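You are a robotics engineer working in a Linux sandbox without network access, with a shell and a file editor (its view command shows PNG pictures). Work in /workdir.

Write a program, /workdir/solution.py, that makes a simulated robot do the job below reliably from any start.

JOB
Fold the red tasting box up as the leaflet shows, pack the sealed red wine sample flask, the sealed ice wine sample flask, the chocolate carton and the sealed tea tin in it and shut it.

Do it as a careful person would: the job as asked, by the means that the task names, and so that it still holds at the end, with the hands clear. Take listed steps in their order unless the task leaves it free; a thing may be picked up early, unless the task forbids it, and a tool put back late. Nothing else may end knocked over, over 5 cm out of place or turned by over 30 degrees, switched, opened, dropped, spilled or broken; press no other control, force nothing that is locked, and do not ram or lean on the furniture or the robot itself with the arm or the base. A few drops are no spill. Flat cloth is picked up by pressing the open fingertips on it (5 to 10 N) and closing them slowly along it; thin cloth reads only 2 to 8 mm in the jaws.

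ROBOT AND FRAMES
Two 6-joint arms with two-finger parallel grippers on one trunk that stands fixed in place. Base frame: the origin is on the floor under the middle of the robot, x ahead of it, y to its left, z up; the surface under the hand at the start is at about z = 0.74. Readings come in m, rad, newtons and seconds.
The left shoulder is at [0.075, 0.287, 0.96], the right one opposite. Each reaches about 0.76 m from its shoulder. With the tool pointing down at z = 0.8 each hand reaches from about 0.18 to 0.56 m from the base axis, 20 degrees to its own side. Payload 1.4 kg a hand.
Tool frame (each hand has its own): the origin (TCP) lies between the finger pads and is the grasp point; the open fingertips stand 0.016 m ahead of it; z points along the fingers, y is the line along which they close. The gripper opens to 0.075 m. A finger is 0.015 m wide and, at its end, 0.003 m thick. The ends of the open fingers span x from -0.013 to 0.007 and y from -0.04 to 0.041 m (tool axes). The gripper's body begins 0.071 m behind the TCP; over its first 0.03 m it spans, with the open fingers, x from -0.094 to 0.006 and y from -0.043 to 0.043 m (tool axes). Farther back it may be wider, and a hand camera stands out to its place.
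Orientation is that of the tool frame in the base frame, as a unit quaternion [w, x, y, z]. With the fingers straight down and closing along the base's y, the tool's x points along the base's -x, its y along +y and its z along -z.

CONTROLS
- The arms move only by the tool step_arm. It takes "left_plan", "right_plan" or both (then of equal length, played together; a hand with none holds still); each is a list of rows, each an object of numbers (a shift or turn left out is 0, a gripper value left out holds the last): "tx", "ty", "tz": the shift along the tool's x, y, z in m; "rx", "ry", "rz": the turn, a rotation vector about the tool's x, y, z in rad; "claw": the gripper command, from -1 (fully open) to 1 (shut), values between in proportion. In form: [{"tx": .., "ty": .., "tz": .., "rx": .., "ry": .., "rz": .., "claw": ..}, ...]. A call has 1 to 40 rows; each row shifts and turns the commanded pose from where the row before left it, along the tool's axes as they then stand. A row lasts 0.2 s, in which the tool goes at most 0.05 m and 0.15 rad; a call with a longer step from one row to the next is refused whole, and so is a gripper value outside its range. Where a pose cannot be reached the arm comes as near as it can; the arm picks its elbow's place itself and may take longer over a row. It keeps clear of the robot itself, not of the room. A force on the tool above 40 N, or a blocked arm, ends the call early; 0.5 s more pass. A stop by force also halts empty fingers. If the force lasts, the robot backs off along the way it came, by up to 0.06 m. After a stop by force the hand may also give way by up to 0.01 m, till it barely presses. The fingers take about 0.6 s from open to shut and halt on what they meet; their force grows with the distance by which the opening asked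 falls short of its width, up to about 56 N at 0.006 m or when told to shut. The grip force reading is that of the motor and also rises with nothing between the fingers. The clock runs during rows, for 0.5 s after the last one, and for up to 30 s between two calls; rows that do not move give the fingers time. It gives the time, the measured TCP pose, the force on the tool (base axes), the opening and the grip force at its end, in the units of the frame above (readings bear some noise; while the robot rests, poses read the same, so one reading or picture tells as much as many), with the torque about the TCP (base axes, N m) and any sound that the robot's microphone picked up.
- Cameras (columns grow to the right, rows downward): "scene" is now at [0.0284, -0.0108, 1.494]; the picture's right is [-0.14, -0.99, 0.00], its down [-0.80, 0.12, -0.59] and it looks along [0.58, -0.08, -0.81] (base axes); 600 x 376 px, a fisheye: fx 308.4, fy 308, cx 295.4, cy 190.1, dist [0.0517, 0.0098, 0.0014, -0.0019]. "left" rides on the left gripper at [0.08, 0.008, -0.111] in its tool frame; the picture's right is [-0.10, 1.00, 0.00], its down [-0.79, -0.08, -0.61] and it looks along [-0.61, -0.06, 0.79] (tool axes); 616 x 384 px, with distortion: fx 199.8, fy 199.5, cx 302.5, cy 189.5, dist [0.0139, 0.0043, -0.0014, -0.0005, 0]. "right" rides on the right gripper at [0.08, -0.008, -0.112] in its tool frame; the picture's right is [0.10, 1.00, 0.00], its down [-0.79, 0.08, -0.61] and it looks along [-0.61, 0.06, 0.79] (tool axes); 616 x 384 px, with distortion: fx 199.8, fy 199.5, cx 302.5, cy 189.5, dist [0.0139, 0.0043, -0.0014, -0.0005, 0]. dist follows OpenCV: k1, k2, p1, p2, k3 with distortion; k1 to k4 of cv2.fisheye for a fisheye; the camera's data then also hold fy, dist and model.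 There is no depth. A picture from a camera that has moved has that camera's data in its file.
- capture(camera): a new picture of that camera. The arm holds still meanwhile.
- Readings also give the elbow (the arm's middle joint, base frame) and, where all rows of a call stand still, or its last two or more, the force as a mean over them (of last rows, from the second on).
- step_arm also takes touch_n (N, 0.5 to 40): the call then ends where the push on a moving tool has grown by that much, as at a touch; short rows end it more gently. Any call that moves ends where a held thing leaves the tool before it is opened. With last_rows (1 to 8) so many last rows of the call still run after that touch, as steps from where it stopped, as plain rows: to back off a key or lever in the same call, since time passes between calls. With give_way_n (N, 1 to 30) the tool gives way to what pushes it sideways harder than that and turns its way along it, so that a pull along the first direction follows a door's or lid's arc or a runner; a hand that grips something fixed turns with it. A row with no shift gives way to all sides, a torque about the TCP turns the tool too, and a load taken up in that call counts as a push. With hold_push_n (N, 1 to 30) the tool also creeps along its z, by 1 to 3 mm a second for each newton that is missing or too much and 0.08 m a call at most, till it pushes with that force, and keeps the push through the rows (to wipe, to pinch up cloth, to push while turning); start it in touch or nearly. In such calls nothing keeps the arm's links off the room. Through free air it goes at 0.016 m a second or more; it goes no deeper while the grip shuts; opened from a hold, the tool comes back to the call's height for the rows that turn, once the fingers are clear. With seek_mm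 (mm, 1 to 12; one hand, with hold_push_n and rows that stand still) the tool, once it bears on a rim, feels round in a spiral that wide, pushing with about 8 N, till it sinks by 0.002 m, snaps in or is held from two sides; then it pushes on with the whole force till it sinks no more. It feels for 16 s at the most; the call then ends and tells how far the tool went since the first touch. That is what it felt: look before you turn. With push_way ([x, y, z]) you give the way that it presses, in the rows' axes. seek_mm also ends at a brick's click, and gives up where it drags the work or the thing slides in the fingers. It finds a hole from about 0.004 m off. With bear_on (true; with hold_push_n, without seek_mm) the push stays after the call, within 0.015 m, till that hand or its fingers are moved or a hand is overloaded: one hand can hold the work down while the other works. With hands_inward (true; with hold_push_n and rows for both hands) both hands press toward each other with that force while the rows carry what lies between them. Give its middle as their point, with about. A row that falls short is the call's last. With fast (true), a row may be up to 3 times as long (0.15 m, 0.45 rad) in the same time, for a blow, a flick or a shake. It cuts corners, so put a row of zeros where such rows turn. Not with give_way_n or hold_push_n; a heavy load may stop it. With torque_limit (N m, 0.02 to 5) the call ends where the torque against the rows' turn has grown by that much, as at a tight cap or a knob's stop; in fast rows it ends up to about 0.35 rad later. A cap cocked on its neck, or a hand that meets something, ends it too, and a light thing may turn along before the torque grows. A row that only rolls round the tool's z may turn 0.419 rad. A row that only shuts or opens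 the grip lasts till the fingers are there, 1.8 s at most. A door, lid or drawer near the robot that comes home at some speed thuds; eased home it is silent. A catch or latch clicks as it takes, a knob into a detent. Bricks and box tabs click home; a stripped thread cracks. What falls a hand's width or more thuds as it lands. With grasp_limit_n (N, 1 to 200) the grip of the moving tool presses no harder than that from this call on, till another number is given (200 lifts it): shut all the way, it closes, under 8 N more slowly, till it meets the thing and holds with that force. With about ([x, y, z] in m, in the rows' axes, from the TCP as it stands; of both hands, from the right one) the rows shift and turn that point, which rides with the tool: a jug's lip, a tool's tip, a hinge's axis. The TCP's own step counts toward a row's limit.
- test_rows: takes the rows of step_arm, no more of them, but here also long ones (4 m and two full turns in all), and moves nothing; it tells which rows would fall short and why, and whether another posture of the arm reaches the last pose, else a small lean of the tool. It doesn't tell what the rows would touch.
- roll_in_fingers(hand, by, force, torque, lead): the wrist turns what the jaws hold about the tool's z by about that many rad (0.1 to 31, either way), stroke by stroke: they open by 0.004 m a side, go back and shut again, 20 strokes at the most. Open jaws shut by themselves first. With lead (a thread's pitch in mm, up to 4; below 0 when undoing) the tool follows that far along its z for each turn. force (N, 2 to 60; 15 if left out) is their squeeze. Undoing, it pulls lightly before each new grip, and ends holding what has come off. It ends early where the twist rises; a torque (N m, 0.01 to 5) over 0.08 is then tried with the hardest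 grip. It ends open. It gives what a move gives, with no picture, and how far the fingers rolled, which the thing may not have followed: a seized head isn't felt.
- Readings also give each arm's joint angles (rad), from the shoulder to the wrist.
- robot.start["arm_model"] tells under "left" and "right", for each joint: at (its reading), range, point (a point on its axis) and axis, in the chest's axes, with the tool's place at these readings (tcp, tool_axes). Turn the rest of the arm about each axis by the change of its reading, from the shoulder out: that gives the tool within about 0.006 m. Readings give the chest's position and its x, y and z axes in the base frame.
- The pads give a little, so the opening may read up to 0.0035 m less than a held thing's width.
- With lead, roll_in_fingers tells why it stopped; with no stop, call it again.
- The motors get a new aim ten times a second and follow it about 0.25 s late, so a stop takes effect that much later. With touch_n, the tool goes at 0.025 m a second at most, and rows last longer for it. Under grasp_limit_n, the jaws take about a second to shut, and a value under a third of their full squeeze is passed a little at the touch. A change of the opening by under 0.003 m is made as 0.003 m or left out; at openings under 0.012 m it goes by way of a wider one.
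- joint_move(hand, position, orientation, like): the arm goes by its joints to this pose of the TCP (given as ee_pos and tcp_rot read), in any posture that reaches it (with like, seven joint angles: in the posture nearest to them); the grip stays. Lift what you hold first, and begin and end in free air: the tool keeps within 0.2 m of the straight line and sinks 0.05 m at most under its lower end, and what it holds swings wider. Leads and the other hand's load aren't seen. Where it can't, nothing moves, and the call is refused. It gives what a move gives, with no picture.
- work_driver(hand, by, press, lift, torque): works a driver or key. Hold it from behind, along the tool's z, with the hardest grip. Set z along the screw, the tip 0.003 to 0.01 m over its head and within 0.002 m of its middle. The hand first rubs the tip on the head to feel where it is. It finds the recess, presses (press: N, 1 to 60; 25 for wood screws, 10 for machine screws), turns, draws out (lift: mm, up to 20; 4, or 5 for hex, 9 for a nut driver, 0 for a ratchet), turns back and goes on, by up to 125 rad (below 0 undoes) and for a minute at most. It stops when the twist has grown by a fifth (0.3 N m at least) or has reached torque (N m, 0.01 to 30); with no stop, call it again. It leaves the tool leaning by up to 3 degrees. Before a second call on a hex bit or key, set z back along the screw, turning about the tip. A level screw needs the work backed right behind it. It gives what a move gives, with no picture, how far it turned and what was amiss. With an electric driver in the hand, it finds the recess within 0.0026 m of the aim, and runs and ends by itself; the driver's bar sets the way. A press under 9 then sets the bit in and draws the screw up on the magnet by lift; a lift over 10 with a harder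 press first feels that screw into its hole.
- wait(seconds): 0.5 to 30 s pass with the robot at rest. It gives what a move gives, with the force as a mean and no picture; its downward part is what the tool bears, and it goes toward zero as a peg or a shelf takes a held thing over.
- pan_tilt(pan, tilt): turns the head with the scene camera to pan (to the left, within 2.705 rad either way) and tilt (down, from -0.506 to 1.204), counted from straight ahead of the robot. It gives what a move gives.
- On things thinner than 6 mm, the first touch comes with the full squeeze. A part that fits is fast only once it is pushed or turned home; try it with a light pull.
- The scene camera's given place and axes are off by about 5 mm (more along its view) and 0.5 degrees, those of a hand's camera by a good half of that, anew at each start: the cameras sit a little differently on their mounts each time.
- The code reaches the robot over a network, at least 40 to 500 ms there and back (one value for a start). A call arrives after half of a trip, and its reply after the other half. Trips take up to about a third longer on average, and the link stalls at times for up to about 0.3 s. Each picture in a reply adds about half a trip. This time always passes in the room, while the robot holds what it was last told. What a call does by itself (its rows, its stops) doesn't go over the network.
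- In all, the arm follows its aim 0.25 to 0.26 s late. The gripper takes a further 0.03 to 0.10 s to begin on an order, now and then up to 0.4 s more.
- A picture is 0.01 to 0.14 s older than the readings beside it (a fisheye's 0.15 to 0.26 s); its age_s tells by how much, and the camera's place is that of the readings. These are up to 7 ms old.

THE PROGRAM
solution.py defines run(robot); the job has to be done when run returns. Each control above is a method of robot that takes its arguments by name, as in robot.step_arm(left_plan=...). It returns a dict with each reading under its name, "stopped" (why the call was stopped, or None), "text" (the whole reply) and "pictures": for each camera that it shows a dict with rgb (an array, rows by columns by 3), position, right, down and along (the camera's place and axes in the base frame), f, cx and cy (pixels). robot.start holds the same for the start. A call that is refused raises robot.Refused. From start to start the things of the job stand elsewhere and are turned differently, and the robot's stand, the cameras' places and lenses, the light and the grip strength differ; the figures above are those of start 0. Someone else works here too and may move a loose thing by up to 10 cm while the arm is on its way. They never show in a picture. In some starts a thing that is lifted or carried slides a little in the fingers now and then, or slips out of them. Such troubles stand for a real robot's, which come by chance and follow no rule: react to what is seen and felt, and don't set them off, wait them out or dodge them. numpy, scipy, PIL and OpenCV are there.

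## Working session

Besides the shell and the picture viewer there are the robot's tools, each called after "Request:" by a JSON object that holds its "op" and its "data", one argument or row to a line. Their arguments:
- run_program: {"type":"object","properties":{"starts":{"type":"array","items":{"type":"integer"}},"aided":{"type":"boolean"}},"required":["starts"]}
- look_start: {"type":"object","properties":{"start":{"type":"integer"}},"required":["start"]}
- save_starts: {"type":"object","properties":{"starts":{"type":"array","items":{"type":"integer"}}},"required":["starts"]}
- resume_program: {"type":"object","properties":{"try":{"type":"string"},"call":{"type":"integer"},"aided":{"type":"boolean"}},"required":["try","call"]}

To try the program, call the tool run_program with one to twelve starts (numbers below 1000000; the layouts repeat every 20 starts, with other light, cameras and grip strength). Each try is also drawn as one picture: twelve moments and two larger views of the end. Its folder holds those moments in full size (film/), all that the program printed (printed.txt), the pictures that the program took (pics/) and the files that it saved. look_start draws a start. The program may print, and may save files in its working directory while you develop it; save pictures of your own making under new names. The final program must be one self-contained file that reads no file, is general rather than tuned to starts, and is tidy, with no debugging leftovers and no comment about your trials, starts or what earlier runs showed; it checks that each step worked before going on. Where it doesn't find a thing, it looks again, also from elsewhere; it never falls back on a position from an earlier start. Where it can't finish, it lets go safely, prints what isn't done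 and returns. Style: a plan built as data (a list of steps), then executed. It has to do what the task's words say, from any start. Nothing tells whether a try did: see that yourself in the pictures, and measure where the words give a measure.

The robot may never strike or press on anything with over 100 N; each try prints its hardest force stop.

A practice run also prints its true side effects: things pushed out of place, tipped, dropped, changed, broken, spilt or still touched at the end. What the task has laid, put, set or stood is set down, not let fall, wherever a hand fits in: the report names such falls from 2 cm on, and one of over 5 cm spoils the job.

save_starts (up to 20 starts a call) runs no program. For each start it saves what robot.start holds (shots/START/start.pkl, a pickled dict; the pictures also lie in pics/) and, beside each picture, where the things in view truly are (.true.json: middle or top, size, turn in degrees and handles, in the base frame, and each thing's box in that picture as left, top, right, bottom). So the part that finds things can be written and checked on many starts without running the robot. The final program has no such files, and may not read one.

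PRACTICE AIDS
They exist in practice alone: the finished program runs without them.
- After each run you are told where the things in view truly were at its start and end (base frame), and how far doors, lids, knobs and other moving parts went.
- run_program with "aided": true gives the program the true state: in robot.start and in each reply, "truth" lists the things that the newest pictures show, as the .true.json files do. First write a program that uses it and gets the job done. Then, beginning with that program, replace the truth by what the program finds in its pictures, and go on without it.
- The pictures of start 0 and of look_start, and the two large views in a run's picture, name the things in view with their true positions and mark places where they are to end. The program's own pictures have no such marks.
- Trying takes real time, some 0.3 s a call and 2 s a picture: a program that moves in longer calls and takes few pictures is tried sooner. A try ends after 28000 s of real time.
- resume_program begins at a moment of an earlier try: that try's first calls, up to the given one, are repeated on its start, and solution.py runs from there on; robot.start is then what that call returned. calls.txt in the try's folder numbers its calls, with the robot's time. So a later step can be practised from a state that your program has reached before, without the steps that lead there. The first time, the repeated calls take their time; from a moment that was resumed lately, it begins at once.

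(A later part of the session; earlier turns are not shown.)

```bash
cd /workdir; grep -E 'MISHAP|^items|slid|pack' runs/074_start162/out.txt | cut -c1-260 | tail -30; wc -l src/*.py
```

```text
== #253 pack the ice wine flask 
#272 slide r 0,-107,33 e 0,-2,1 F -2,0,2 w24 | BW=35 FW=90 IW=86 LBE=88 LS=91 RBE=89 RS=92 WT=94 B345,-11,741,0,0
#274 slide r -11,-185,34 e 2,2,0 F 2,0,0 w1 | BW=35 FW=90 IW=86 LBE=88 LS=91 RBE=89 RS=91 WT=94 B333,-88,741,0,0
#275 slide r -14,-186,83 e -1,-1,-3 F 0,0,-1 w20 | BW=35 FW=90 IW=86 LBE=88 LS=91 RBE=89 RS=91 WT=94 B333,-88,741,0,0
#276 [slid] t=520 est BW=35 FW=87 IW=93 LBE=89 LFE=90 LS=90 RBE=89 RFE=90 RS=92 WT=89 B334,-88,0 | true BW=35 FW=90 IW=86 LBE=88 LS=91 RBE=89 RS=91 WT=94 B333,-88,741,0,0
#301 slide r 0,-106,33 e 0,-1,2 F -2,-1,0 w23 | BW=30 FW=90 IW=86 LBE=88 LS=91 RBE=89 RS=91 WT=94 B332,-89,741,0,0
#303 slide r 14,-31,33 e -1,-4,-1 F -3,-3,1 w1 | BW=30 FW=90 IW=86 LBE=88 LS=91 RBE=89 RS=92 WT=94 B345,-16,741,0,0
#305 slide r 15,-26,82 e 1,0,-4 F 1,0,-1 w20 | BW=30 FW=90 IW=86 LBE=88 LS=91 RBE=89 RS=92 WT=94 B346,-13,741,0,0
#307 [slid] t=564 est BW=35 FW=87 IW=93 LBE=89 LFE=90 LS=90 RBE=89 RFE=90 RS=92 WT=89 B348,-13,1 | true BW=30 FW=90 IW=86 LBE=88 LS=91 RBE=89 RS=92 WT=94 B346,-13,741,0,0
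#315 MISHAP the hands would meet
== #323 pack the ice wine flask 1
items red 0,67,11,0 ice 1,17,11,0 cho -64,-245,9,58 tea 88,-347,10,116
== #343 pack the chocolate carton 
items red 0,67,11,0 ice 1,17,11,0 cho -16,-53,11,90 tea 88,-347,10,116
== #363 pack the tea tin 
items red 0,67,11,0 ice 1,17,11,0 cho -16,-53,11,90 tea 35,-47,12,117
#388 slide r 1,-105,33 e 1,0,1 F 0,-1,1 w24 | BW=30 FW=90 IW=86 LBE=88 LS=91 RBE=89 RS=92 WT=94 B346,-13,741,0,0
#390 slide r -6,-94,33 e 3,-2,-1 F 2,0,-1 w1 | BW=30 FW=90 IW=86 LBE=88 LS=91 RBE=89 RS=92 WT=94 B342,-5,741,0,0
#392 slide r -10,-91,83 e -2,0,-3 F -1,-1,-1 w20 | BW=30 FW=90 IW=86 LBE=88 LS=91 RBE=89 RS=92 WT=94 B341,-3,741,0,0
#394 [slid] t=687 est BW=34 FW=87 IW=94 LBE=89 LFE=90 LS=90 RBE=90 RFE=90 RS=92 WT=87 B343,-4,0 | true BW=30 FW=90 IW=86 LBE=88 LS=91 RBE=89 RS=92 WT=94 B341,-3,741,0,0
items 
   77 src/a_math.py
  119 src/b_arm.py
  125 src/c_box.py
  289 src/d_see.py
  129 src/d_things.py
  237 src/e_rig.py
  201 src/f_steps.py
  364 src/g_fold.py
  159 src/h_lid.py
  188 src/i_pack.py
  109 src/z_run.py
 1997 total
```

```bash
cd /workdir; cat src/a_math.py src/b_arm.py src/c_box.py src/e_rig.py
```

```text
"""Fold the red tasting box, pack the four samples in it and shut it.

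Lengths are in mm, forces in N and angles in degrees, except for joint angles and rotation vectors (rad).
The box frame has its origin on the table under the middle of the box's floor, u toward the lid, v to the left.
"""
import re
from collections import namedtuple
from contextlib import suppress
from functools import partial

import cv2
import numpy as np
from scipy.spatial.distance import cdist
from scipy.spatial.transform import Rotation

HANDS = ('left', 'right')
SIGN = {'left': 1, 'right': -1}
OTHER = {'left': 'right', 'right': 'left'}
TABLE = 740.0
U, V, UP = np.eye(3)
MIRROR = np.diag([1.0, -1.0, 1.0])


class Failed(Exception):
    """A step that cannot be done."""


class OutOfReach(Failed):
    """A path that the arms cannot follow."""


def vec(*values):
    return np.array(values, float)


def norm(a):
    return float(np.linalg.norm(a))


def cos(degrees):
    return np.cos(np.radians(degrees))


def sin(degrees):
    return np.sin(np.radians(degrees))


def bearing(x, y):
    return np.degrees(np.arctan2(y, x))


def matrix(rotvec):
    return cv2.Rodrigues(np.array(rotvec, float))[0]


def rotvec(R):
    return Rotation.from_matrix(R).as_rotvec()


def turn(axis, degrees):
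    return matrix(np.radians(degrees) * np.asarray(axis))


def down(yaw=0, pitch=0, roll=0):
    """Tool axes. At zero the fingers point down, with the camera toward the robot; a negative pitch leans the
    hand toward its camera, a negative roll to the camera's left."""
    return turn(UP, yaw) @ turn(V, pitch) @ turn(U, roll) @ np.diag([-1.0, 1.0, -1.0])


def mirrored(hand, a):
    """A point or tool axes, given for the left hand, for this hand."""
    a = np.array(a, float)
    if hand == 'left':
        return a
    return MIRROR @ a @ MIRROR if a.ndim == 2 else MIRROR @ a


# ---------------------------------------------------------------- the arms

JOINTS = [0, 1, 3, 4, 5, 6]
TIP = 16.0
OPEN = 75.0
SHELF_X, SHELF_Z = 168, 865
STIFFNESS = 1000 * vec(75, 70, 75, 12, 11, 10)
# Spread of the errors of an arm: joint zeros, base shift and turn, sag, backlash, camera shift and turn.
ARM_SPREAD = np.repeat([0.02, 0.05, 6, 0.015, 0.003, 0.01, 0.005, 2, 0.004], [3, 3, 3, 3, 2, 2, 2, 3, 3])


def finger_balls():
    balls = []
    for back, radius in ((3, 2), (9, 2.5), (16, 3.2), (24, 4.4), (33, 6), (44, 9), (56, 12.5), (68, 14)):
        width = 12.5 + 0.85 * back + 1.4 * max(0, back - 50)
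        for x in np.linspace(6 - radius, 6 - width + radius, int(width / (1.6 * radius + 1)) + 1):
            balls.append((x, radius, -back, radius))
    return np.array(balls)


FINGER = finger_balls()
PALM = np.array([(x, y, -91, 14) for x in (-6, -31, -57, -82) for y in (-34, -11, 11, 34)]
                + [(-44, 0, -back, 30) for back in (120, 145, 170, 190)] + [(-82, 0, -115, 18)]
                + [(x, 0, -134, 7) for x in range(-10, 80, 12)] + [(88, 0, -135, 20)], float)


def clearance(one, other):
    """The gap between two arms, each given by its balls as they truly lie and as they are commanded."""
    return min((cdist(a[:, :3], b[:, :3]) - a[:, 3:] - b[:, 3]).min() for a, b in zip(one, other))


def shelf_clearance(balls):
    return (np.linalg.norm(np.maximum(balls[..., ::2] - [SHELF_X, SHELF_Z], 0), axis=-1) - balls[..., 3]).min()


class Arm:
    """Kinematics of one arm, up to the point between its fingertips."""

    def __init__(self, model, chest):
        self.zero = np.array(model['at'])[JOINTS]
        self.limits = np.array(model['range'])[JOINTS]
        self.points = 1000 * (np.array(model['point'])[JOINTS] + chest)
        axes = np.array(model['axis'])[JOINTS]
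        self.axes = axes / np.linalg.norm(axes, axis=1)[:, None]
        self.tool = Rotation.from_matrix(np.array(model['tool_axes']).T).as_matrix()
        self.tip = 1000 * (np.array(model['tcp']) + chest) + TIP * self.tool[:, 2]

    def pose(self, q):
        """The tip, the tool axes, and a point on and the direction of each joint's axis."""
        R, shift, points, axes = np.eye(3), np.zeros(3), [], []
        for point, axis, angle in zip(self.points, self.axes, q - self.zero):
            points.append(R @ point + shift)
            axes.append(R @ axis)
            step = matrix(axis * angle)
            shift = shift + R @ (point - step @ point)
            R = R @ step
        return R @ self.tip + shift, R @ self.tool, np.array(points), np.array(axes)

    def jacobian(self, q):
        tip, R, points, axes = self.pose(q)
        return tip, R, np.vstack([np.cross(axes, tip - points).T, axes.T])

    def pressing(self, q, wrench):
        """The command under which the soft joints, held at q, press with this force and torque."""
        return q + self.jacobian(q)[2].T @ wrench / STIFFNESS

    def solve(self, tip, R, q):
        """The joint angles near q for this pose, and by how much they miss it."""
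        for _ in range(40):
            at, axes, J = self.jacobian(q)
            miss = np.r_[tip - at, 200 * rotvec(R @ axes.T)]
            if norm(miss) < 0.02:
                break
            J[3:] *= 200
            step = J.T @ np.linalg.solve(J @ J.T + 10 * np.eye(6), miss)
            q = q + step * min(1, 0.4 / np.abs(step).max())
        return q, norm(miss)

    def posture(self, tip, R):
        """The joint angles for a pose with the elbow up and the wrist not flipped."""
        q = vec(0.6, 0.6, 1.7, 0.7, 1.57, 0)
        q[5] = np.radians(bearing(*(self.pose(q)[1].T @ R[:, 0])[:2])) * np.sign(self.axes[5] @ self.tool[:, 2])
        q = self.solve(tip, R, q)[0]
        q[5] = (q[5] + np.pi) % (2 * np.pi) - np.pi
        return q

    def room(self, q):
        """How far the joints are from their stops."""
        return min((q - self.limits[:, 0]).min(), (self.limits[:, 1] - q).min())

    def error_effects(self, q):
        """The pose as read, and the shift and turn at the tip that each error of ARM_SPREAD brings."""
        tip, R, points, axes = self.pose(q)
        J = np.vstack([np.cross(axes, tip - points).T, axes.T])
        load = np.zeros(6)
        for mass, middle, last in ((1.4, points[1:3].mean(0), 1), (1.0, points[2:4].mean(0), 2),
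                                   (0.8, points[4], 3), (0.7, points[5] + 40 * R[:, 2], 5)):
            load[:last + 1] -= 0.0098 * mass * np.cross(axes, middle - points)[:last + 1, 2]
        eye, nil = np.eye(3), np.zeros((3, 3))
        base = np.block([[eye, np.cross(eye, tip - points[0]).T], [nil, eye]])
        mount = np.block([[R, np.cross(R.T, R @ vec(-80, 0, 127)).T], [nil, R]])
        return tip, R, np.hstack([J, base, (J * load)[:, 1:5], (J * np.tanh(load / 0.05))[:, 3:5], mount])

    def balls(self, q, width):
        """Balls (x, y, z, radius) that fill the fingers, the hand and the arm."""
        tip, R, points, axes = self.pose(q)
        finger = FINGER + [0, width / 2, 0, 0]
        hand = np.vstack([finger, finger * [1, -1, 1, 1], PALM])
        hand[:, :3] = hand[:, :3] @ R.T + tip
        wrist = points[5] - 35.3 * R[:, 2]
        out = (points[4] - wrist) / norm(points[4] - wrist)
        elbow = points[2] + np.cross(points[3] - points[2], axes[2]) * 0.2
        links = [(wrist + out * d, 33) for d in (45, 75)] + [((wrist + points[3]) / 2 + out * 35, 30)]
        links += [(points[3] + axes[3] * d, 36) for d in (-15, 15)] + [(points[2], 55)]
        links += [(elbow + (points[3] - elbow) * t, 34) for t in np.linspace(0.1, 0.9, 7)]
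        links += [(points[1] + (points[2] - points[1]) * t, 40) for t in np.linspace(0, 0.8, 6)]
        return np.vstack([hand, [np.r_[middle, radius] for middle, radius in links]])


# ---------------------------------------------------------------- the box

CARD = 1.6
# A panel of the flat blank: what it hangs on, a point of its crease, the way out from the crease, its outline
# (which begins and ends at that crease) and those sides of the outline where further panels hang on it.
Panel = namedtuple('Panel', 'parent hinge out outline creases')


def blank():
    def both(half):
        return half + [(u, -v) for u, v in half[::-1]]

    panels = {
        'floor': (None, (0, 0), (1, 0), both([(-65, 106), (65, 106)]), (0, 1, 2)),
        'front wall': ('floor', (-65, 0), (-1, 0), both([(-65, 106), (-117, 106)]), (1,)),
        'wall top': ('front wall', (-117, 0), (-1, 0), both([(-117, 104), (-121, 104)]), (1,)),
        'inner wall': ('wall top', (-121, 0), (-1, 0), both([(-121, 103.6), (-171.5, 100.8), (-171.5, 76),
                                                             (-173.5, 75), (-173.5, 41), (-171.5, 40)]), ()),
        'back wall': ('floor', (65, 0), (1, 0), both([(65, 106), (117, 106)]), (1,)),
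        'lid': ('back wall', (117, 0), (1, 0), both([(117, 102), (238.2, 102)]), (0, 1, 2)),
        'tuck': ('lid', (238.2, 0), (1, 0), both([(238.2, 98.1), (283.2, 86)]), ())}
    for side, s in SIGN.items():
        for name, parent, hinge, out, outline, creases in (
                ('side', 'floor', (0, 106), (0, 1), [(-62.5, 106), (-62.5, 157.2), (62.5, 157.2), (62.5, 106)], (0, 2)),
                ('front ear', side + ' side', (-62.5, 130), (-1, 0),
                 [(-62.5, 157.2), (-102, 156.2), (-121.7, 146.3), (-121.7, 108), (-62.5, 108)], ()),
                ('back ear', side + ' side', (62.5, 130), (1, 0),
                 [(62.5, 157.2), (99.8, 156.1), (119.3, 146.1), (119.3, 108), (62.5, 108)], ()),
                ('wing', 'lid', (170, 102), (0, 1),
                 [(120.9, 102), (127.3, 118.2), (142.7, 132.1), (170.2, 147.1), (216.3, 147), (234.1, 102)], ())):
            panels[f'{side} {name}'] = (parent, vec(1, s) * hinge, vec(1, s) * out, vec(1, s) * outline, creases)
    return {name: Panel(parent, vec(*hinge, 0), vec(*out, 0), np.c_[outline, np.zeros(len(outline))], creases)
            for name, (parent, hinge, out, outline, creases) in panels.items()}


PANELS = blank()
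CREASES = list(PANELS)[1:]
# The angles at which each crease may be found; the lid's and the inner wall's together with those that carry them.
POSTURES = {crease: [{crease: angle} for angle in range(0, 97, 4)] for crease in CREASES}
POSTURES['lid'] = [{'back wall': back, 'lid': lid} for back in range(30, 91, 6) for lid in range(-6, 91, 6)
                   if back > 80 or back + lid < 125]
POSTURES['inner wall'] = [{'front wall': wall, 'wall top': roll, 'inner wall': roll}
                          for wall in range(36, 91, 6) for roll in range(0, 91, 6) if wall < 80 or roll > 80]


def placed(angles):
    """For each panel, the turn and shift that take it from the flat blank to its place in the box frame."""
    places = {'floor': (np.eye(3), UP * CARD / 2)}
    for name in CREASES:
        panel = PANELS[name]
        R, shift = places[panel.parent]
        fold = turn(np.cross(panel.out, UP), angles.get(name, 0))
        places[name] = (R @ fold, shift + R @ (panel.hinge - fold @ panel.hinge))
    return places


def lineage(name):
    """The creases between a panel and the floor."""
    return [name] + lineage(PANELS[name].parent) if name in CREASES else []


def bounds(outline):
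    """Outward normals and offsets of the sides of an outline's convex hull."""
    hull = cv2.convexHull(outline[:, :2].astype(np.float32))[:, 0].astype(float)
    along = np.roll(hull, -1, 0) - hull
    normals = np.c_[along[:, 1], -along[:, 0]] / np.linalg.norm(along, axis=1)[:, None]
    return normals, (hull * normals).sum(1)


BOUNDS = {name: bounds(panel.outline) for name, panel in PANELS.items()}


def beyond(name, points):
    """How far points, given as on the flat blank, lie outside a panel's outline."""
    normals, offsets = BOUNDS[name]
    return (points[:, :2] @ normals.T - offsets).max(1)


def card_clearance(angles, balls):
    """The gap between the card and some balls."""
    gaps = []
    for name, (R, shift) in placed(angles).items():
        flat = (balls[:, :3] - shift) @ R
        gaps.append(np.hypot(np.maximum(beyond(name, flat), 0), flat[:, 2]) - balls[:, 3])
    return np.min(gaps)


def rim_samples(spacing=4):
    """Points along the panels' outlines: panel, place, outward direction and whether the card is cut there."""
    samples = []
    for index, panel in enumerate(PANELS.values()):
        ends = np.roll(panel.outline, -1, 0)
        sense = np.sign(np.cross(panel.outline, ends)[:, 2].sum())
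        for side, (a, b) in enumerate(zip(panel.outline, ends)):
            count = int(norm(b - a) / spacing - 0.5)
            cut = side not in panel.creases and side < len(ends) - 1
            samples += [(index, a + (b - a) * (k + 1) / (count + 1), sense * np.cross(b - a, UP) / norm(b - a), cut)
                        for k in range(count)]
    return [np.array(column) for column in zip(*samples)]


def face_samples(spacing=14):
    """Points spread over the panels: panel and place."""
    grid = np.mgrid[-175:290:spacing, -154:160:spacing, 0:1].reshape(3, -1).T.astype(float)
    inside = [grid[beyond(name, grid) < 0] for name in PANELS]
    return np.repeat(np.arange(len(inside)), [len(part) for part in inside]), np.vstack(inside)


RIM_PANEL, RIM, RIM_OUT, RIM_CUT = rim_samples()
FACE_PANEL, FACE = face_samples()
SPACE = np.mgrid[-180:290:17, -160:161:20, 0:200:19].reshape(3, -1).T.astype(float)
MOVED_BY = np.array([[crease in lineage(name) for crease in CREASES] for name in PANELS])


def first_hit(places, eye, targets):
    """Where rays from the eye first meet the card, in parts of the way to their targets (infinite if never)."""
    first = np.full(len(targets), np.inf)
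    for name, (R, shift) in places.items():
        start, rays = (eye - shift) @ R, (targets - eye) @ R
        part = -start[2] / np.where(np.abs(rays[:, 2]) < 1e-9, 1e-9, rays[:, 2])
        hit = (part > 0) & (beyond(name, start + part[:, None] * rays) < 0.5)
        first = np.where(hit, np.minimum(first, part), first)
    return first


# ---------------------------------------------------------------- moving

# Where the fingertips are to be in the base frame, the grip's width (None: as it is), and the force and torque
# with which they are to press there.
Aim = namedtuple('Aim', 'tip R width wrench')
NO_PUSH = np.zeros(6)


def blend(a, b, part):
    return Aim(a.tip + (b.tip - a.tip) * part, a.R @ matrix(rotvec(a.R.T @ b.R) * part),
               a.width + (b.width - a.width) * part, a.wrench + (b.wrench - a.wrench) * part)


def row_count(a, b, step, swing):
    """How many rows lead from one aim to the next. A change of the push shifts the command, too."""
    way, push = norm(b.tip - a.tip), norm((b.wrench - a.wrench)[:3])
    return int(np.ceil(max(way / step, norm(rotvec(a.R.T @ b.R)) / swing, push / 2.5, (way + 10 * push) / 44, 1)))


def as_steps(command, rows):
    """Aims and their commands as rows of step_arm, each a step from the command before."""
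    for aim, (tip, R) in rows:
        (last_tip, last_R), command = command, (tip, R)
        shift = (tip - last_tip - TIP * (R - last_R)[:, 2]) @ last_R / 1000
        values = [*shift, *rotvec(last_R.T @ R), np.clip(1 - 2 * aim.width / OPEN, -1, 1)]
        yield dict(zip(('tx', 'ty', 'tz', 'rx', 'ry', 'rz', 'claw'), map(float, values)))


class Rig:
    """The robot, with what is known of its errors and of the box."""

    def __init__(self, robot):
        self.robot, self.reply = robot, robot.start
        self.arms = {h: Arm(robot.start['arm_model'][h], np.array(robot.start['chest position'])) for h in HANDS}
        self.belief = Belief(self.arms)
        self.bias = {h: np.zeros(6) for h in HANDS}
        self.command = {h: self.read(h) for h in HANDS}
        self.aim = {h: Aim(*self.tool(h), self.width(h), NO_PUSH) for h in HANDS}
        self.spots, self.evidence, self.load, self.course, self.clicks, self.attempt = {}, {}, {}, [], 0, 0

    def call(self, control, **arguments):
        reply = getattr(self.robot, control)(**arguments)
        if 'left_ee_pos' in reply:
            self.reply = reply
        self.clicks += (reply.get('heard') or '').count('click')
        return reply

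    def read(self, hand):
        w, x, y, z = self.reply[hand + '_tcp_rot']
        R = Rotation.from_quat([x, y, z, w]).as_matrix()
        return 1000 * np.array(self.reply[hand + '_ee_pos']) + TIP * R[:, 2], R

    def q(self, hand):
        return self.arms[hand].solve(*self.read(hand), np.array(self.reply[hand + '_joint angles'])[JOINTS])[0]

    def width(self, hand):
        return 1000 * self.reply[hand + '_gripper_width']

    def tool(self, hand):
        return self.belief.tool(hand, self.q(hand))

    def at(self, hand, point=(0, 0, 0)):
        """Where a point of the tool, given from the tip, truly is in the box frame."""
        tip, R = self.tool(hand)
        return self.belief.in_box(tip + R @ point)

    def pose(self, place, R, width=None, point=(0, 0, 0), force=(0, 0, 0)):
        """The Aim that puts a point of the tool at a place and presses there, all given in the box frame."""
        origin, axes = self.belief.box
        lever, force = axes @ R @ point, axes @ force
        return Aim(origin + axes @ place - lever, axes @ R, width, np.r_[force, np.cross(lever, force)])

    def stance(self, hand, q, aim):
        """The joints' command for an aim that they reach at q, and the arm's balls, both true and as commanded."""
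        arm, width = self.arms[hand], aim.width or 0
        command = np.clip(arm.pressing(q, aim.wrench) + self.bias[hand], *(arm.limits + [0.013, -0.013]).T)
        return command, np.array([self.belief.balls(hand, q, width), arm.balls(command, width)])

    def route(self, paths, step, swing, gap):
        """Cut the hands' paths into rows. Gives each hand's aims and commands, row by row."""
        aims, q = dict(self.aim), {h: self.q(h) for h in HANDS}
        balls = {h: self.stance(h, q[h], aims[h])[1] for h in HANDS}
        least_gap = min(gap, clearance(*balls.values()) - 3)
        rows = {h: [] for h in paths}
        for k in range(max(map(len, paths.values()))):
            goals = {h: path[min(k, len(path) - 1)] for h, path in paths.items()}
            goals = {h: g._replace(width=aims[h].width) if g.width is None else g for h, g in goals.items()}
            count = max(row_count(aims[h], goal, step, swing) for h, goal in goals.items())
            for i in range(count):
                for h, goal in goals.items():
                    aim, arm = blend(aims[h], goal, (i + 1) / count), self.arms[h]
                    q[h], miss = self.belief.joints(h, aim.tip, aim.R, q[h])
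                    command, balls[h] = self.stance(h, q[h], aim)
                    if miss > 1 or arm.room(q[h]) < -0.01 or shelf_clearance(balls[h]) < 1:
                        raise OutOfReach(f'the {h} hand cannot reach {self.belief.in_box(aim.tip).round()}')
                    rows[h].append((aim, arm.pose(command)[:2]))
                if clearance(*balls.values()) < least_gap:
                    raise OutOfReach('the hands would meet')
            aims.update(goals)
        return rows

    def go(self, paths, step=30, swing=0.11, gap=5, slips=2, **options):
        """Take each hand through its list of aims, both in step and a gap apart, by at most step (mm) and swing (rad)
        a row. It goes on after a few stops for card that slides out from between the fingers."""
        rows = self.route(paths, step, swing, gap)
        while any(rows.values()):
            plans = {h + '_plan': list(as_steps(self.command[h], rows[h][:40])) for h in rows}
            reply = self.call('step_arm', **plans, **options)
            cut = re.search(r'(?:stopped in|out of reach.*?) row (\d+)', reply['text'])
            done = int(cut[1]) if cut else 40
            for h in rows:
                (self.aim[h], self.command[h]), rows[h] = rows[h][:done][-1], rows[h][done:]
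            if reply['stopped']:
                remainder = {h: [self.aim[h]] + [aim for aim, _ in rows.get(h, [])] for h in HANDS}
                for h in HANDS:
                    self.start_anew(h)
                if 'left the tool' in reply['stopped']:
                    if slips and not self.load:
                        return self.go(remainder, step + 1, swing + 0.005, gap, slips - 1, **options)
                    self.load = {}
            if reply['stopped'] or 'out of reach' in reply['text']:
                raise Failed(f"a move was cut short ({reply['stopped'] or 'out of reach'})")

    def go_any(self, choices, **options):
        """Go by the first of some choices of paths that the arms can follow."""
        for paths in choices[:-1]:
            with suppress(OutOfReach):
                return self.go(paths, **options)
        self.go(choices[-1], **options)

    def descend(self, hand, path, step):
        """Go through a path, at whose end nothing may hold the fingers up."""
        self.go({hand: path}, step=step, gap=0)
        if self.tool(hand)[0][2] > path[-1].tip[2] + 10:
            raise Failed(f'something is in the way of the {hand} hand')

    def start_anew(self, hand):
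        """The robot has taken the hand's present pose for its command."""
        self.command[hand], self.aim[hand] = self.read(hand), Aim(*self.tool(hand), self.aim[hand].width, NO_PUSH)

    def pin(self, hand):
        """Give the robot the hand's command outright, in case a row that fell short has left it elsewhere."""
        tip, R = self.command[hand]
        self.call('joint_move', hand=hand, position=list((tip - TIP * R[:, 2]) / 1000),
                  orientation=list(np.roll(Rotation.from_matrix(R).as_quat(), 1)),
                  like=self.reply[hand + '_joint angles'])

    def settle(self, *hands, within=1.5, tries=2):
        """Work off what sag and friction leave between free hands and their aims."""
        for _ in range(tries):
            off = [h for h in hands if norm(self.tool(h)[0] - self.aim[h].tip) > within]
            if not off:
                return
            for h in off:
                q = self.q(h)
                wanted = self.belief.joints(h, self.aim[h].tip, self.aim[h].R, q)[0]
                self.bias[h] = np.clip(self.bias[h] + 0.8 * (wanted - q), -0.04, 0.04)
            self.go({h: [self.aim[h]] for h in off})

    def pinch(self, aims, **options):
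        """Shut the fingers on the card at these aims."""
        self.go({h: [aim] * 2 for h, aim in aims.items()}, step=15, **options)
        if min(map(self.width, aims)) < CARD / 4:
            raise Failed('the fingers have missed the card')

    def wait(self, seconds):
        self.call('wait', seconds=seconds)

    def shoot(self, camera):
        picture = self.call('capture', camera=camera)['pictures'][camera]
        return Shot(camera, picture, {h: self.q(h) for h in HANDS}, {h: self.width(h) for h in HANDS})

    def learn(self, shot, radius=8):
        """Update the belief by a shot; the aims follow, so that the hands stay where they are."""
        q = {h: self.belief.joints(h, aim.tip, aim.R, self.q(h))[0] for h, aim in self.aim.items()}
        counts = self.belief.update(shot, radius)
        self.aim = {h: Aim(*self.belief.tool(h, q[h]), aim.width, aim.wrench) for h, aim in self.aim.items()}
        return counts

    def look(self, camera, radius=8):
        return self.learn(self.shoot(camera), radius)

    def check(self, hand, shift=3):
        """Take a fresh look at the box, which may have slid, with this hand's camera or else another."""
        self.belief.loosen(shift)
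        if not any(self.look(camera, 10) for camera in (hand, OTHER[hand], 'scene')):
            raise Failed('the box is not where it was')

    def posture(self, hand, aim):
        """The joint readings for an aim, the arm's balls there, and how freely it gets there (below 0: not at all)."""
        q, miss = self.belief.joints(hand, aim.tip, aim.R, self.arms[hand].posture(aim.tip, aim.R))
        balls = self.stance(hand, q, aim)[1]
        gap = min(shelf_clearance(balls), (balls[0, 2 * len(FINGER):] @ [0, 0, 1, -1]).min() - TABLE - 4)
        freedom = min(300 * (self.arms[hand].room(q) - 0.05), 2 * gap - 8, 100 * (q[2] - 0.4))
        return q, balls, -miss if miss > 1 else freedom

    def lifted(self, hand, aim, height):
        """An aim without its push and at least this high over the table, leaning if only that gets it there."""
        aim = aim._replace(tip=vec(*aim.tip[:2], max(aim.tip[2], TABLE + height)), wrench=NO_PUSH)
        axis = np.cross(aim.tip - self.arms[hand].points[0], UP)
        leaning = (aim._replace(R=turn(axis / norm(axis), lean) @ aim.R) for lean in range(0, 31, 5))
        return next((a for a in leaning if self.posture(hand, a)[2] > 0), aim)

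    def card_gap(self, hand, aim):
        """The gap between the card and a hand there, with the sample that it may hold."""
        load = [np.r_[aim.tip + turn(UP, angle) @ U * 35, 9] for angle in range(0, 360, 45) if hand in self.load]
        return card_clearance(self.belief.angles, self.belief.in_box([*self.posture(hand, aim)[1][0], *load]))

    def over(self, hand, goal, height, start=None):
        """A path up to this height, or as much higher as the card needs, across as the joints take it, and down."""
        for level in range(height, 251, 30):
            ends = [self.lifted(hand, aim, level) for aim in (start or self.aim[hand], goal)]
            a, b = (self.posture(hand, aim)[0] for aim in ends)
            across = [self.lifted(hand, Aim(*self.belief.tool(hand, q), goal.width, NO_PUSH), level - 10)
                      for q in np.linspace(a, b, 10)[1:-1]]
            if all(self.card_gap(hand, aim) > 14 for aim in across):
                break
        return [ends[0], across[2], across[5], ends[1], goal]

    def travel(self, goals, height=85):
        """Take the hands over the work to their goals: together, one after the other, or by way of their rests."""
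        paths = {h: self.over(h, goal, height) for h, goal in goals.items()}
        choices = [paths] + [{h: path if h == first else path[:1] * 3 + path for h, path in paths.items()}
                             for first in goals]
        away = {h: self.over(h, rest(h), height) for h in goals}
        back = {h: self.over(h, goal, height, rest(h))[1:] for h, goal in goals.items()}
        for last in goals:
            choices.append({h: away[h] + away[h][-1:] * 3 + back[h] if h == last else path[:1] * 4 + path
                            for h, path in paths.items()})
        self.go_any(choices, step=40, swing=0.135)


def rest(hand):
    """Where a hand waits, out of the other one's way and out of the head camera's view of the box."""
    return Aim(vec(300, 430 * SIGN[hand], 930), down(-30 * SIGN[hand], -10), None, NO_PUSH)
```

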